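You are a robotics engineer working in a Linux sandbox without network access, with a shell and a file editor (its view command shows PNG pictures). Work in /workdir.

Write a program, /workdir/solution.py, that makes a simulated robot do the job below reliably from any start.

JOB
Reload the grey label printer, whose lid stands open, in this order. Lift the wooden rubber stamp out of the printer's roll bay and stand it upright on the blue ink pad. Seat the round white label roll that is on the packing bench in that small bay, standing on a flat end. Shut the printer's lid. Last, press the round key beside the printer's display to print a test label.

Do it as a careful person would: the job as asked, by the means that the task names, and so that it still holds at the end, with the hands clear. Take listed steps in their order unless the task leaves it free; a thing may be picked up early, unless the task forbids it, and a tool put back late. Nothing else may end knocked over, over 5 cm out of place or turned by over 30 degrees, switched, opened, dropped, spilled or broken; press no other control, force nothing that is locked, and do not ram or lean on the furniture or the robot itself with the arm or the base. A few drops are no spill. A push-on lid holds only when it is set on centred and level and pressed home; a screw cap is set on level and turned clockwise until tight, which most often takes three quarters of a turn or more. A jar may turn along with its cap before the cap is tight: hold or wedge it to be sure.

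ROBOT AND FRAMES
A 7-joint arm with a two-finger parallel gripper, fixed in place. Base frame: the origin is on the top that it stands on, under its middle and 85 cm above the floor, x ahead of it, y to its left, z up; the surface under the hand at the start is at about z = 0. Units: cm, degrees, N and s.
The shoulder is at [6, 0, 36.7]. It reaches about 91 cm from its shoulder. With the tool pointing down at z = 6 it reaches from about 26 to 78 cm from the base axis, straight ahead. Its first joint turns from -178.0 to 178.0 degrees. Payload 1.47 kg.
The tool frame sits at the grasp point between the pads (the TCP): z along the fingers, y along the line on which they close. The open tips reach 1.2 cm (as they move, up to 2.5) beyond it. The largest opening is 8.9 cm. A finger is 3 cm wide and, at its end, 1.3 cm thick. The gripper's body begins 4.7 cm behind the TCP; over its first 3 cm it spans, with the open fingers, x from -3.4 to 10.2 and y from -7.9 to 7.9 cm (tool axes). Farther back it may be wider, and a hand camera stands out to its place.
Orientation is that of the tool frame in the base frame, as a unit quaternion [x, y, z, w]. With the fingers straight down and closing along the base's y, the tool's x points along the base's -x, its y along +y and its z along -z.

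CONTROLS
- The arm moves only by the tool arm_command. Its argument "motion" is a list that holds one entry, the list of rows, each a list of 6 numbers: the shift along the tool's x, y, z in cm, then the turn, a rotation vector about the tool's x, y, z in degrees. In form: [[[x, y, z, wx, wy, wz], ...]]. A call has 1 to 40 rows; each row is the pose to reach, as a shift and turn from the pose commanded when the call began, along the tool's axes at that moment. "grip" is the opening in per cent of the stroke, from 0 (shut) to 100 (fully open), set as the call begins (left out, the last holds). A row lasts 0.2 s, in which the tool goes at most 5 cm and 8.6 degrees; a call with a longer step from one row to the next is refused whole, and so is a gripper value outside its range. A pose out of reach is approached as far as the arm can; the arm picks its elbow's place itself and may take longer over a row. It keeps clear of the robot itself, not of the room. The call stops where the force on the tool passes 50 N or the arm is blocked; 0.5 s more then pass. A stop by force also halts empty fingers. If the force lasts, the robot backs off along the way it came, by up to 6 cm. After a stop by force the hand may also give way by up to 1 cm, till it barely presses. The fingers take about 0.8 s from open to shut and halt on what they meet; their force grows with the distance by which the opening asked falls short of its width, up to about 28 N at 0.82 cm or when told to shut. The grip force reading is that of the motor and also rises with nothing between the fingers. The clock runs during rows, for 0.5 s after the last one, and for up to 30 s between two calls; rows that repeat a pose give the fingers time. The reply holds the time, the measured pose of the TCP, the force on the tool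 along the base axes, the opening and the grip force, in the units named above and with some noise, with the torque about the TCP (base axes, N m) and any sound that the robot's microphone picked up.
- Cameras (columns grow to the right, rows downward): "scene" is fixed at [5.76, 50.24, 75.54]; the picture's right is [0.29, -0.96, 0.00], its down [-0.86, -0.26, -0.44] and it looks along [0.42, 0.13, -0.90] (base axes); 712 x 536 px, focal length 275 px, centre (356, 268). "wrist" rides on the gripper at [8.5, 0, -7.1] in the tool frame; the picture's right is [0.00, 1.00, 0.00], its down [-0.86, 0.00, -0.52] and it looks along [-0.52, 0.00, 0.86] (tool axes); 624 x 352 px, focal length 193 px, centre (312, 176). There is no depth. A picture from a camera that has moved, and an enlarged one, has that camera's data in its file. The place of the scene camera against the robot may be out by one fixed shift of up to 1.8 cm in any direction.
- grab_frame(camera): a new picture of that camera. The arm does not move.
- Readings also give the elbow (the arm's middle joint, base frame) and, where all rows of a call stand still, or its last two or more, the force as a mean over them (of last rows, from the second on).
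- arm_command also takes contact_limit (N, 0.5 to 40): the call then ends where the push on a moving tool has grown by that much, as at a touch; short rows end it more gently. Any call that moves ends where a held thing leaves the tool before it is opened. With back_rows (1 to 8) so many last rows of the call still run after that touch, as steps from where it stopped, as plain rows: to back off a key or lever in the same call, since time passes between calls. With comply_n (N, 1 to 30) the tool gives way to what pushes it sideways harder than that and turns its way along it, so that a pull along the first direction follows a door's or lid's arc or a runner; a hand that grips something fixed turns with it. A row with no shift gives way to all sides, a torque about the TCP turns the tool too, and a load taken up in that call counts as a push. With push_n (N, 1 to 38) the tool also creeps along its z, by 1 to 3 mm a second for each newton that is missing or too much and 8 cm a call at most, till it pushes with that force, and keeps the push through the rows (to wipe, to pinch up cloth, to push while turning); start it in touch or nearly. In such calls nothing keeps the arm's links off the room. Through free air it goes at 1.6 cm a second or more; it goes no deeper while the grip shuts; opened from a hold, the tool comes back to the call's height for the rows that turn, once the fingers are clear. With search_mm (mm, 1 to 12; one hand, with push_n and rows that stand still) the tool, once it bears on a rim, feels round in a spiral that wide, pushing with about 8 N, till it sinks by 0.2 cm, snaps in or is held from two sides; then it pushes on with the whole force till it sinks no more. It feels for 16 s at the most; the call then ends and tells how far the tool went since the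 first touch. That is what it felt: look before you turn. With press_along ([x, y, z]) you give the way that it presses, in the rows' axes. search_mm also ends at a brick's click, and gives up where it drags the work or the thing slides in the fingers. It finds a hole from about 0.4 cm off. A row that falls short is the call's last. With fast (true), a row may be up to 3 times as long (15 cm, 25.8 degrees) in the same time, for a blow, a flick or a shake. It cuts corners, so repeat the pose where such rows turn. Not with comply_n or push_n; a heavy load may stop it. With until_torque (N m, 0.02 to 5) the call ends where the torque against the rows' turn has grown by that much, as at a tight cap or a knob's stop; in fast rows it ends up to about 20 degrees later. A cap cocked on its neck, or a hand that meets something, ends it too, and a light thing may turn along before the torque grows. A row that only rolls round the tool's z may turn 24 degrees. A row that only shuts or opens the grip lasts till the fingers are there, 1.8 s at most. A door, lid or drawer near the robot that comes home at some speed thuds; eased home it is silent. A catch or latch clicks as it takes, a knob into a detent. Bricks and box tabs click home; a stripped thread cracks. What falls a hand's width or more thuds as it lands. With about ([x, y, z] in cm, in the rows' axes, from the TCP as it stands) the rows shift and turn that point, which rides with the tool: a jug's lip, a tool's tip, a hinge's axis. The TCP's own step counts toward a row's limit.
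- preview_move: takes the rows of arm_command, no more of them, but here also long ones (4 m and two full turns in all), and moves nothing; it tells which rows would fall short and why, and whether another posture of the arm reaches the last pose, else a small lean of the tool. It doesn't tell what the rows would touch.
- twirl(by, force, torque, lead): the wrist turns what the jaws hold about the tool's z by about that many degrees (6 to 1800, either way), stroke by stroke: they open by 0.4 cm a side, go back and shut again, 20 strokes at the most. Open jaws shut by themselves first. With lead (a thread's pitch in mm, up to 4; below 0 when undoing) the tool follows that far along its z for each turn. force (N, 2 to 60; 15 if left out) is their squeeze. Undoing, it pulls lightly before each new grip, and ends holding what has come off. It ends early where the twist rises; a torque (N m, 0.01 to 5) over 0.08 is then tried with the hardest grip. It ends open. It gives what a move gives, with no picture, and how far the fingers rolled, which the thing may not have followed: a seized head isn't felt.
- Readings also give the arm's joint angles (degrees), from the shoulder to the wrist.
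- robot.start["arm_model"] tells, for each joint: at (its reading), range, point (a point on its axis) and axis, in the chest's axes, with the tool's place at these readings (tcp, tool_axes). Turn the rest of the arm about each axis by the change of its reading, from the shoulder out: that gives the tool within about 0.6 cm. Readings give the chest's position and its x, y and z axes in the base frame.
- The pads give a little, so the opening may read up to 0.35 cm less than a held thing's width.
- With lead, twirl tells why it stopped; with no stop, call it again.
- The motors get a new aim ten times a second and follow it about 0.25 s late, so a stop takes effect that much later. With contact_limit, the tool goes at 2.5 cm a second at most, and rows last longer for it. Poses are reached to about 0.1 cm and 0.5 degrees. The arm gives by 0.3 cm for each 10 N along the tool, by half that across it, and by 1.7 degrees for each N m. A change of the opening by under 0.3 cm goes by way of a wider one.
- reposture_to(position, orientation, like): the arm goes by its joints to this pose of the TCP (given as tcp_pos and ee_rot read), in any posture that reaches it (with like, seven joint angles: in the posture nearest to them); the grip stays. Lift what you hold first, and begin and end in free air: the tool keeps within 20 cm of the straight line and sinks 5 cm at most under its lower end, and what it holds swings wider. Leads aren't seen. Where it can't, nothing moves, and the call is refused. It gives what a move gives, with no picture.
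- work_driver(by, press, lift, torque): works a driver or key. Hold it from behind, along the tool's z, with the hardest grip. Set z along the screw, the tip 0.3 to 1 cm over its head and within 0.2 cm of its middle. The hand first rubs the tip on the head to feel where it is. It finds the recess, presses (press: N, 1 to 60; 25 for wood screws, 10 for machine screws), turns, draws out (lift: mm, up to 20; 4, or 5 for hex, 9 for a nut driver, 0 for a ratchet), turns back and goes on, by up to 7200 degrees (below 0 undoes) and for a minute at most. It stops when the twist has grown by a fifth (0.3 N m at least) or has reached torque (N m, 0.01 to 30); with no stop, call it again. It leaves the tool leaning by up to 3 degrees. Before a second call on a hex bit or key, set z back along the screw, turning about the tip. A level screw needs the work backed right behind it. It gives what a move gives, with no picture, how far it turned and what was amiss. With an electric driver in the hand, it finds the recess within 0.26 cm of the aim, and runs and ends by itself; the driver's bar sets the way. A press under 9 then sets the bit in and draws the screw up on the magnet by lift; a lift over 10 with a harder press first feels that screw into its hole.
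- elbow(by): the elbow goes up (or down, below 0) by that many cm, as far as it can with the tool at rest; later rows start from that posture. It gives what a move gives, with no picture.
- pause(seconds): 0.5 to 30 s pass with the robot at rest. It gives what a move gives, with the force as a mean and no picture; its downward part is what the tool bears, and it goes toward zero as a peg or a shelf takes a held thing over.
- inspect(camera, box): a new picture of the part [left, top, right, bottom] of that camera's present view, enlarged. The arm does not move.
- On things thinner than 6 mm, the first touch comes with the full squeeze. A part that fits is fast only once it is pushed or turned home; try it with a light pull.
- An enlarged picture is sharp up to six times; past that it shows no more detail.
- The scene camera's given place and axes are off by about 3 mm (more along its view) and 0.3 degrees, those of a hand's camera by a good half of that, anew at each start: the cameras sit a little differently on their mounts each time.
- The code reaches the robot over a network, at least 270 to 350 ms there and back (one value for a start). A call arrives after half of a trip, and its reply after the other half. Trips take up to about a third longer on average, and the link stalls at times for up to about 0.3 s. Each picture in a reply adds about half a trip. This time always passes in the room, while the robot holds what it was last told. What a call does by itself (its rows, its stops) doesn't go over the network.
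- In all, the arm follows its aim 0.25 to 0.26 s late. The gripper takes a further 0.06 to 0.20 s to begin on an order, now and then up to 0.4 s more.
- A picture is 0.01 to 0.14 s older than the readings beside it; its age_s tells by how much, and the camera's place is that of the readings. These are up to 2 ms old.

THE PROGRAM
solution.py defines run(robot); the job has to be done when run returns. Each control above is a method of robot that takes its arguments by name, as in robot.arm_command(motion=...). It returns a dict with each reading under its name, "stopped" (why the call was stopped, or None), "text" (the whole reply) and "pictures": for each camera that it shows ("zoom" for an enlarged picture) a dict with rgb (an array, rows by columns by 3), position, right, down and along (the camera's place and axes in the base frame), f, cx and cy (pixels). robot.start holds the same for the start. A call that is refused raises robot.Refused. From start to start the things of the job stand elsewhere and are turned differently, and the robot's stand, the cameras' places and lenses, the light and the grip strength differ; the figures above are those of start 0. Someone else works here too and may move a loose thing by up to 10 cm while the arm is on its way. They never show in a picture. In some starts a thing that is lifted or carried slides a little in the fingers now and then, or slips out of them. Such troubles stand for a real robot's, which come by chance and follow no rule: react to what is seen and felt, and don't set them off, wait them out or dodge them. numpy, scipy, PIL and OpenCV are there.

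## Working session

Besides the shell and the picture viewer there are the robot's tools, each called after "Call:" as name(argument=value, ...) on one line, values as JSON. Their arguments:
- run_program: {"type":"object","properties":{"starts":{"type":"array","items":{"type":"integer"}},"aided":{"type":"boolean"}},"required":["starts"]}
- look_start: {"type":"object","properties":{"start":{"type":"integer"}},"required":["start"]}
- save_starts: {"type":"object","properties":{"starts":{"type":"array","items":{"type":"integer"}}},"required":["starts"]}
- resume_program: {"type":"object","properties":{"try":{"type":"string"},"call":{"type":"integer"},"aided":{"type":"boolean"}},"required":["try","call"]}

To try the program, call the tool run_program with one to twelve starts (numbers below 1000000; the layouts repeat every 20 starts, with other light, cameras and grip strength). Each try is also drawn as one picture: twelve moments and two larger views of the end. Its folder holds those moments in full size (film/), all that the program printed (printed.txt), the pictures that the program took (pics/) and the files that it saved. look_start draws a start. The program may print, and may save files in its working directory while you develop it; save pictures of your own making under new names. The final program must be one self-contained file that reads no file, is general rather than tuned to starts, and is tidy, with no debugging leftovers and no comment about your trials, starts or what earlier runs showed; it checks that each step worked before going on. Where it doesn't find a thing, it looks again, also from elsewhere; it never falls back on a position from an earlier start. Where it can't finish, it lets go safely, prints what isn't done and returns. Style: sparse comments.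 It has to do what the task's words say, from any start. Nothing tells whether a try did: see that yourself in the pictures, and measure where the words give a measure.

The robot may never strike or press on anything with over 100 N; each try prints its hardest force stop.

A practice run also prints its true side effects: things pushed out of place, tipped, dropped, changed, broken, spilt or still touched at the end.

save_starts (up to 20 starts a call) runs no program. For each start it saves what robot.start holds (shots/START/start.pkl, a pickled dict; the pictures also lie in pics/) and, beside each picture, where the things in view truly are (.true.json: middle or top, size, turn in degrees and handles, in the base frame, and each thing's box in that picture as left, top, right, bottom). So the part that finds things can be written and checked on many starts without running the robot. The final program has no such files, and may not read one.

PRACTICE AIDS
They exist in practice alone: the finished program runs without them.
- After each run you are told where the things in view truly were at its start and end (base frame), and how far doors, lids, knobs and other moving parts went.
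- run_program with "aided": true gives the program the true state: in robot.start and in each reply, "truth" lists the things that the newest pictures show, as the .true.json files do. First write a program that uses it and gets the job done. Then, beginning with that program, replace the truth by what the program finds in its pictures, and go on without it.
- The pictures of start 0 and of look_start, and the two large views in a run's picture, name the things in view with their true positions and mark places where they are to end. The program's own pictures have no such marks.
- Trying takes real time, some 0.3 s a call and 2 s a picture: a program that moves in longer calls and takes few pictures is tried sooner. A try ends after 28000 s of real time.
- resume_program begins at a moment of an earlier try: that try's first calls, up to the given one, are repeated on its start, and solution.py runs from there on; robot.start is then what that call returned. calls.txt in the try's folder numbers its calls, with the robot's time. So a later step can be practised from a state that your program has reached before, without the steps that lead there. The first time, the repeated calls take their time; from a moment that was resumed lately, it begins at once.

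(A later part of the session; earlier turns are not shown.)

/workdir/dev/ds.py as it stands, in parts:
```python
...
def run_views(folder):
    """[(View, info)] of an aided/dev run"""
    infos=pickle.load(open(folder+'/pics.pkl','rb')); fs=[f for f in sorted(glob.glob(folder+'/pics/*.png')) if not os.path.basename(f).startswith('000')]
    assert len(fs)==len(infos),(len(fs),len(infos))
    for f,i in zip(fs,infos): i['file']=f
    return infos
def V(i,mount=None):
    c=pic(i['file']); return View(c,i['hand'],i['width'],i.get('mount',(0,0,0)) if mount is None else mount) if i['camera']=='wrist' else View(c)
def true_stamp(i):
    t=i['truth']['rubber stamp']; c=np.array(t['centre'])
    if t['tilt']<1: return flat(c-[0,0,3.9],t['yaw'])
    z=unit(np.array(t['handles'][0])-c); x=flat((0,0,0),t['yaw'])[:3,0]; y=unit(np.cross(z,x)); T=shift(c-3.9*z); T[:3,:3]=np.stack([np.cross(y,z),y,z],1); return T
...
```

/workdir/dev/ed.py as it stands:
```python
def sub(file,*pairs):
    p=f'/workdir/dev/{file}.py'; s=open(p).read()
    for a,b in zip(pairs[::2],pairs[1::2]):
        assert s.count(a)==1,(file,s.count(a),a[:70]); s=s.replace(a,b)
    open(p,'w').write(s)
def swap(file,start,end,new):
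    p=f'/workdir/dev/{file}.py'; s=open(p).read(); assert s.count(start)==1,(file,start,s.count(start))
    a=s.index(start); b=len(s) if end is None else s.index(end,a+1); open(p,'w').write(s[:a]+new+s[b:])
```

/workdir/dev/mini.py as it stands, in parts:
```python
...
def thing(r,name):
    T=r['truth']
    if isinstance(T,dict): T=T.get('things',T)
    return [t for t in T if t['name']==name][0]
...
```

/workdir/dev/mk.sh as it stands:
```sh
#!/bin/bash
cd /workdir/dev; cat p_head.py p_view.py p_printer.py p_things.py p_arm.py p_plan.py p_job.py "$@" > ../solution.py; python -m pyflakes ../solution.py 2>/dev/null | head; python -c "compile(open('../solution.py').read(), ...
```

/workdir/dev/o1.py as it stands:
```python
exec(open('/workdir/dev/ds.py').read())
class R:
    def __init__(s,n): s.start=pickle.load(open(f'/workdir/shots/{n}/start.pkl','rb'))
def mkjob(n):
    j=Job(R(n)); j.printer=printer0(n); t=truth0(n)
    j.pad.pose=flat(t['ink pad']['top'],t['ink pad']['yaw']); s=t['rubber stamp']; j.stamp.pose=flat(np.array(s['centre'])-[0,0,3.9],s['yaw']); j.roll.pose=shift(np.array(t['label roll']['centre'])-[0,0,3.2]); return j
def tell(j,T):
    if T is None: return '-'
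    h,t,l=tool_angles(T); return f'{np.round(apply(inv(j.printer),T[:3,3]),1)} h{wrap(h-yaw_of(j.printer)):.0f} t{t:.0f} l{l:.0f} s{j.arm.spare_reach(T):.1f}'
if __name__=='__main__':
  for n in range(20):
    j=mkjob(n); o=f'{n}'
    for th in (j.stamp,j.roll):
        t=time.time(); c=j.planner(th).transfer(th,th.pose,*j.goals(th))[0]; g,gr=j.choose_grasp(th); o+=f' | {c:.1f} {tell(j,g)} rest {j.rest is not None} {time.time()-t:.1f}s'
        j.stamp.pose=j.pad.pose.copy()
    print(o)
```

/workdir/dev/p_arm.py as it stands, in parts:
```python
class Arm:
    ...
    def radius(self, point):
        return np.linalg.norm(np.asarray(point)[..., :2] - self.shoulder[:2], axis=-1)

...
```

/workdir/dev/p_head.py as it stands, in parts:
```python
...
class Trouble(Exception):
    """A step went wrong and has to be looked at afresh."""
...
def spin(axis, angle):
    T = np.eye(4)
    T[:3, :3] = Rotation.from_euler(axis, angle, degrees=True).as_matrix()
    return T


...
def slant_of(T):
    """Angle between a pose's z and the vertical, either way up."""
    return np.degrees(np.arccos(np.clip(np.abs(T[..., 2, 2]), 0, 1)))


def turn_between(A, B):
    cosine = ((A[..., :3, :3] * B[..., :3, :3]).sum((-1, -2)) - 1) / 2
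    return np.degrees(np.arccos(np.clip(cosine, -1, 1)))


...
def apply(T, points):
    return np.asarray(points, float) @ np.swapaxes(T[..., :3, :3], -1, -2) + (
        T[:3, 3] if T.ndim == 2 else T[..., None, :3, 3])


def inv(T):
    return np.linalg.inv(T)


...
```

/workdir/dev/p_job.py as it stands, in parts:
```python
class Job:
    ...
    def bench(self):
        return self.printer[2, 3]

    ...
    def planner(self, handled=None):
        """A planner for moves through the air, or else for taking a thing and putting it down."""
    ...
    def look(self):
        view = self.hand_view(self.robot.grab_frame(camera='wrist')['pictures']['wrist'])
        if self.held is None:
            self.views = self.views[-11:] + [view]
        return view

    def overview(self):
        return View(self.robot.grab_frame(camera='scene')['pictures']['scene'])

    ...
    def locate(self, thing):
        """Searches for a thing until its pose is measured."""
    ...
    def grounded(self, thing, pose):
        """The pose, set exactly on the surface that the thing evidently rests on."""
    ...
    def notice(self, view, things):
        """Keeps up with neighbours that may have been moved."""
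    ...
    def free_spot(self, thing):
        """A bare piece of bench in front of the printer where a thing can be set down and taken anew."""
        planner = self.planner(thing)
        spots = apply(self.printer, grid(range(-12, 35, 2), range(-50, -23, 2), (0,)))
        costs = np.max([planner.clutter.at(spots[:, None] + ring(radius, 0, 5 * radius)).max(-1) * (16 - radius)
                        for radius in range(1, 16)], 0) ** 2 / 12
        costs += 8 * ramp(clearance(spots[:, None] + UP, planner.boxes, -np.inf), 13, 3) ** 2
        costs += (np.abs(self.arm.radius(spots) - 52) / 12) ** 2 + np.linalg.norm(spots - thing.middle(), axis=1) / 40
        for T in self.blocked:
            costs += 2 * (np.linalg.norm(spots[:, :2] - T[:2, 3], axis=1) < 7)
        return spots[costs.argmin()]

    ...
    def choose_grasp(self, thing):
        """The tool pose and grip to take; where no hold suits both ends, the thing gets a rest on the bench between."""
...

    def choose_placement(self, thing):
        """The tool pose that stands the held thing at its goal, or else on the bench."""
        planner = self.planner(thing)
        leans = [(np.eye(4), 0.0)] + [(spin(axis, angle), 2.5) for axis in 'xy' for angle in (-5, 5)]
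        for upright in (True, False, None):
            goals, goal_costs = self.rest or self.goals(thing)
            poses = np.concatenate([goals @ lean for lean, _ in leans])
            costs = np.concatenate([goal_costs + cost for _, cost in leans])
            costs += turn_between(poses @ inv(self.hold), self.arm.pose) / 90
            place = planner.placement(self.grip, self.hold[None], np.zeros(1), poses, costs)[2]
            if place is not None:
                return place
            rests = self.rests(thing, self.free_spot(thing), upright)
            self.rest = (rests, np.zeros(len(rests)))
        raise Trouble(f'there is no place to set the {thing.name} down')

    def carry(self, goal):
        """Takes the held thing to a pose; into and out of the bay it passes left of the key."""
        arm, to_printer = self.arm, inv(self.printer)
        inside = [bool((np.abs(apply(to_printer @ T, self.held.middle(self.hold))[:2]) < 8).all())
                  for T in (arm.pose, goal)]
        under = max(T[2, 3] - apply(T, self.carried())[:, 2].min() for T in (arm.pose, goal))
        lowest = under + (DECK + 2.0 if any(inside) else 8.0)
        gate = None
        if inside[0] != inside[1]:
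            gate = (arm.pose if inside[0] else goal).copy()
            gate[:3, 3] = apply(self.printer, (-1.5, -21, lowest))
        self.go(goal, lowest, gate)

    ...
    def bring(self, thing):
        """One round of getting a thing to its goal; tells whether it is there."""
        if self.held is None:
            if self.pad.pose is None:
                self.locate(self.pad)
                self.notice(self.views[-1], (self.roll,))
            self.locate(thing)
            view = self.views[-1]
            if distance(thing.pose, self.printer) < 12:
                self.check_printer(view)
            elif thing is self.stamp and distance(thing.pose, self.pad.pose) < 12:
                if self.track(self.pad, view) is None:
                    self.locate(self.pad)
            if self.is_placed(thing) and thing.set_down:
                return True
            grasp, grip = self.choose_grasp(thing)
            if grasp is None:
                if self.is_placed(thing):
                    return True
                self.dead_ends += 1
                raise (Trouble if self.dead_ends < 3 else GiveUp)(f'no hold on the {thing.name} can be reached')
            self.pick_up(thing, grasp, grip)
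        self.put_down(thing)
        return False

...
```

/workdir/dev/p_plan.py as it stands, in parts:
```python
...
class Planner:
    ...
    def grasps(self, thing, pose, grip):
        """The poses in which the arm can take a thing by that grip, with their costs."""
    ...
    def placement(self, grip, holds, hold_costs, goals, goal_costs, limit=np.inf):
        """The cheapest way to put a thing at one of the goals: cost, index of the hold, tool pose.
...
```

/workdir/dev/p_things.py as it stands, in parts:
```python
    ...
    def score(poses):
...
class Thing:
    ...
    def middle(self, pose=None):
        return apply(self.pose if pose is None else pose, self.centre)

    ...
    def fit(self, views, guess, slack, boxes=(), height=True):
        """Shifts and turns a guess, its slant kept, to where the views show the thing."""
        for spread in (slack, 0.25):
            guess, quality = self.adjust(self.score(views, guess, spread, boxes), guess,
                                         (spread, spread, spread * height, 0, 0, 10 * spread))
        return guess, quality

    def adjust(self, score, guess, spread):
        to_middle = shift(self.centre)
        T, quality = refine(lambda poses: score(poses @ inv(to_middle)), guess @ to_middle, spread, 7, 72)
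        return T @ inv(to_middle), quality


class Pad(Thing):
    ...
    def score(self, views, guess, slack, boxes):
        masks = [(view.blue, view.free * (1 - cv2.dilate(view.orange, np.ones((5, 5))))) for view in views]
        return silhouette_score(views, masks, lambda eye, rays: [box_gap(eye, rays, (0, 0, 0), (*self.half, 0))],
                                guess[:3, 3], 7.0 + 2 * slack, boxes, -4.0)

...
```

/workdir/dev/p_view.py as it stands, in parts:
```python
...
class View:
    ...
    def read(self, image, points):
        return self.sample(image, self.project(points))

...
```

View /workdir/dev/o.png

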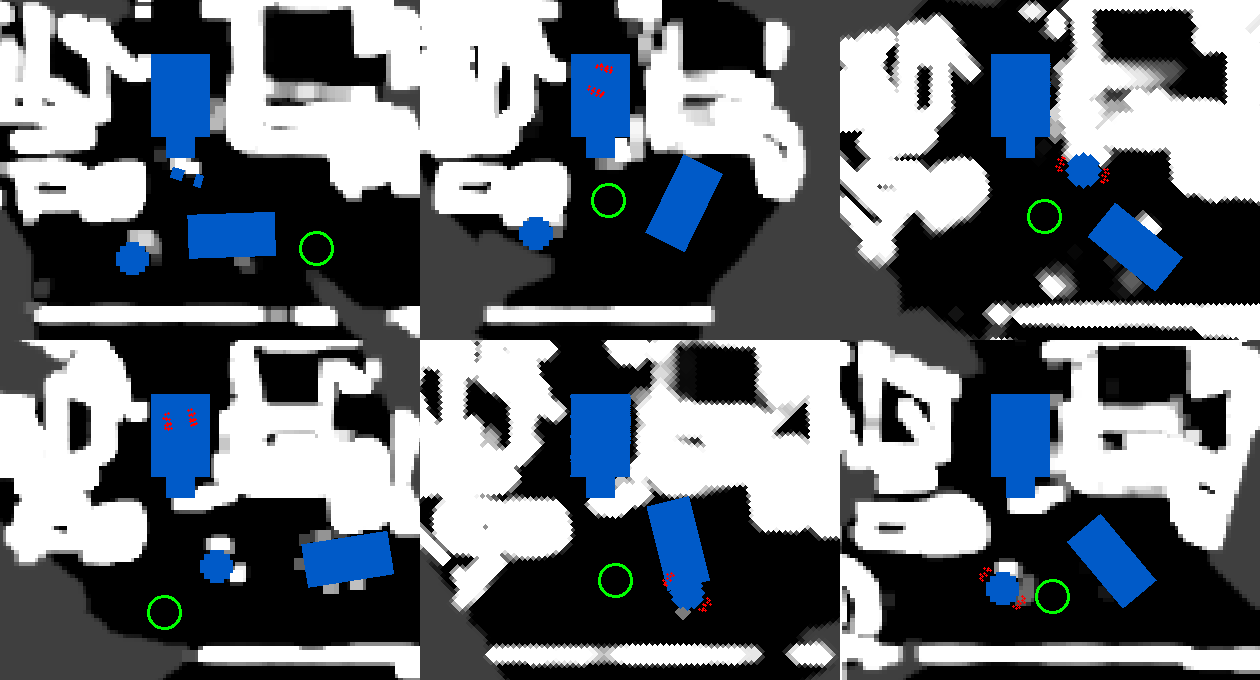

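```bash
cd /workdir/dev; cat > o9.py <<'EOF'
__name__='x'; exec(open('/workdir/dev/o1.py').read())
run,t1='014_start109',87
n=9; j=mkjob(n)
I=[i for i in run_views(f'/workdir/runs/{run}') if i['camera']=='wrist' and i['clock']<t1 and not i['held']]; j.views=[V(i) for i in I[-12:]]
T0=true_stamp(I[-1]); th=j.stamp
print(I[-1]['truth']['rubber stamp'])
T,q=th.fit(j.views[-2:],T0,0.5); T,q=th.adjust(th.score(j.views[-2:],T,0.3,()),T,(.3,.3,.3,8,8,3)); T=j.grounded(th,T); print(q,slant_of(T),apply(inv(j.printer),th.middle(T)))
th.pose=T
print('base in printer frame',apply(inv(j.printer),(0,0,0)))
for s in ((34,-42),(-6,-31),(2,-50),(-2,-34),(28,-30)):
    spot=apply(j.printer,(*s,0)); j.free_spot=lambda th:spot
    t=time.time(); g,gr=j.choose_grasp(th); print(s,round(j.arm.radius(spot)),tell(j,g),gr and gr.width,j.rest and round(float(slant_of(j.rest[0][0]))),f'{time.time()-t:.0f}s',flush=True)
pl=j.planner(th)
for gr in th.grips:
    g,c=pl.grasps(th,T,gr); print(gr.point,gr.line,len(g),c.min() if len(c) else None)
EOF
time python o9.py
```

```text
{'name': 'rubber stamp', 'centre': [51.2, 21.9, 2.2], 'size': [6.2, 3.2, 7.8], 'yaw': 162.0, 'tilt': 108, 'foot_top_z': [-1.9, 6.4], 'handles': [[49.2, 22.5, 1.6]]}
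1.0956610124900705 73.83582014338603 [  1.84 -24.     2.71]
base in printer frame [-50.  -45.8   0. ]
(34, -42) 78 [  3.2 -23.3   7.2] h69 t-14 l-17 s19.5 1.9 90 10s
(-6, -31) 41 [  3.2 -23.3   7.2] h69 t-14 l-17 s19.5 1.9 90 26s
(2, -50) 46 [  3.2 -23.3   7.2] h69 t-14 l-17 s19.5 1.9 90 24s
(-2, -34) 44 [  3.2 -23.3   7.2] h69 t-14 l-17 s19.5 1.9 90 27s
(28, -30) 74 [ -1.1 -23.4   3.8] h140 t-30 l-11 s16.5 3.1 0 14s
(0, 0, 6.15) None 14 9.73684947160064
(np.float64(-2.8), np.float64(-1.0), 0.95) (0, 0, 1) 0 None
(np.float64(-2.8), np.float64(1.0), 0.95) (0, 0, 1) 0 None
(np.float64(2.8), np.float64(-1.0), 0.95) (0, 0, 1) 21 7.34312863847072
(np.float64(2.8), np.float64(1.0), 0.95) (0, 0, 1) 21 7.595871348347147
(-2.2, 0, 0.95) (0, 1, 0) 2 10.024228836096036
(2.2, 0, 0.95) (0, 1, 0) 50 6.443432386656978
(0, -1, 0.95) (1, 0, 0) 0 None
(0, 1, 0.95) (1, 0, 0) 0 None
real	1m42.532s
user	3m4.784s
sys	0m8.476s
```

```bash
cd /workdir/dev; cat ed.py; cat > e1.py <<'EOF'
exec(open('ed.py').read())
sub('p_job.py','''        costs += (np.abs(self.arm.radius(spots) - 52) / 12) ** 2 + np.linalg.norm(spots - thing.middle(), axis=1) / 40
''','''        stretch = (self.arm.radius(spots) - 52) / 16
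        costs += stretch ** 2 + stretch ** 6 + np.linalg.norm(spots - thing.middle(), axis=1) / 40
''')
swap('p_job.py','    def choose_placement(self, thing):','    def carry(self, goal):','''    def targets(self, thing):
        """Where the held thing is meant to go; failing that, the ways to leave it on the bench."""
        yield self.rest or self.goals(thing)
        for upright in (True, False):
            rests = self.rests(thing, self.free_spot(thing), upright)
            self.rest = (rests, np.zeros(len(rests)))
            yield self.rest

    def choose_placement(self, thing):
        """The tool pose that stands the held thing at its goal, or else on the bench."""
        planner = self.planner(thing)
        leans = [(np.eye(4), 0.0)] + [(spin(axis, angle), 2.5) for axis in 'xy' for angle in (-5, 5)]
        for goals, goal_costs in self.targets(thing):
            poses = np.concatenate([goals @ lean for lean, _ in leans])
            costs = np.concatenate([goal_costs + cost for _, cost in leans])
            costs += turn_between(poses @ inv(self.hold), self.arm.pose) / 90
            place = planner.placement(self.grip, self.hold[None], np.zeros(1), poses, costs)[2]
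            if place is not None:
                return place
        raise Trouble(f'there is no place to set the {thing.name} down')

''')
sub('p_job.py','''        if self.held is None:
            if self.pad.pose is None:
                self.locate(self.pad)
                self.notice(self.views[-1], (self.roll,))
            self.locate(thing)
''','''        if self.pad.pose is None:
            self.locate(self.pad)
            self.notice(self.views[-1], (self.roll,))
        if self.held is None:
            self.locate(thing)
''')
EOF
python e1.py; grep -n -A22 'def targets' p_job.py | head -30; bash mk.sh t_log.py
```

```text
def sub(file,*pairs):
    p=f'/workdir/dev/{file}.py'; s=open(p).read()
    for a,b in zip(pairs[::2],pairs[1::2]):
        assert s.count(a)==1,(file,s.count(a),a[:70]); s=s.replace(a,b)
    open(p,'w').write(s)
def swap(file,start,end,new):
    p=f'/workdir/dev/{file}.py'; s=open(p).read(); assert s.count(start)==1,(file,start,s.count(start))
    a=s.index(start); b=len(s) if end is None else s.index(end,a+1); open(p,'w').write(s[:a]+new+s[b:])
1766 ../solution.pyTraceback (most recent call last):
  File "/workdir/dev/e1.py", line 2, in <module>
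    sub('p_job.py','''        costs += (np.abs(self.arm.radius(spots) - 52) / 12) ** 2 + np.linalg.norm(spots - thing.middle(), axis=1) / 40
    ~~~^^^^^^^^^^^^^^^^^^^^^^^^^^^^^^^^^^^^^^^^^^^^^^^^^^^^^^^^^^^^^^^^^^^^^^^^^^^^^^^^^^^^^^^^^^^^^^^^^^^^^^^^^^^^^^^^^^^^^^^^^^^^^^^^^^^^^
    ''','''        stretch = (self.arm.radius(spots) - 52) / 16
    ^^^^^^^^^^^^^^^^^^^^^^^^^^^^^^^^^^^^^^^^^^^^^^^^^^^^^^^^^^^
            costs += stretch ** 2 + stretch ** 6 + np.linalg.norm(spots - thing.middle(), axis=1) / 40
            ^^^^^^^^^^^^^^^^^^^^^^^^^^^^^^^^^^^^^^^^^^^^^^^^^^^^^^^^^^^^^^^^^^^^^^^^^^^^^^^^^^^^^^^^^^
    ''')
    ^^^^
  File "<string>", line 2, in sub
FileNotFoundError: [Errno 2] No such file or directory: '/workdir/dev/p_job.py.py'
```

```bash
cd /workdir/dev; sed -i "s/'p_job.py'/'p_job'/g" e1.py; python e1.py; grep -n -A22 'def targets' p_job.py | head -30; bash mk.sh t_log.py
```

```text
353:    def targets(self, thing):
354-        """Where the held thing is meant to go; failing that, the ways to leave it on the bench."""
355-        yield self.rest or self.goals(thing)
356-        for upright in (True, False):
357-            rests = self.rests(thing, self.free_spot(thing), upright)
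358-            self.rest = (rests, np.zeros(len(rests)))
359-            yield self.rest
360-
361-    def choose_placement(self, thing):
362-        """The tool pose that stands the held thing at its goal, or else on the bench."""
363-        planner = self.planner(thing)
364-        leans = [(np.eye(4), 0.0)] + [(spin(axis, angle), 2.5) for axis in 'xy' for angle in (-5, 5)]
365-        for goals, goal_costs in self.targets(thing):
366-            poses = np.concatenate([goals @ lean for lean, _ in leans])
367-            costs = np.concatenate([goal_costs + cost for _, cost in leans])
368-            costs += turn_between(poses @ inv(self.hold), self.arm.pose) / 90
369-            place = planner.placement(self.grip, self.hold[None], np.zeros(1), poses, costs)[2]
370-            if place is not None:
371-                return place
372-        raise Trouble(f'there is no place to set the {thing.name} down')
373-
374-    def carry(self, goal):
375-        """Takes the held thing to a pose; into and out of the bay it passes left of the key."""
1772 ../solution.py
```

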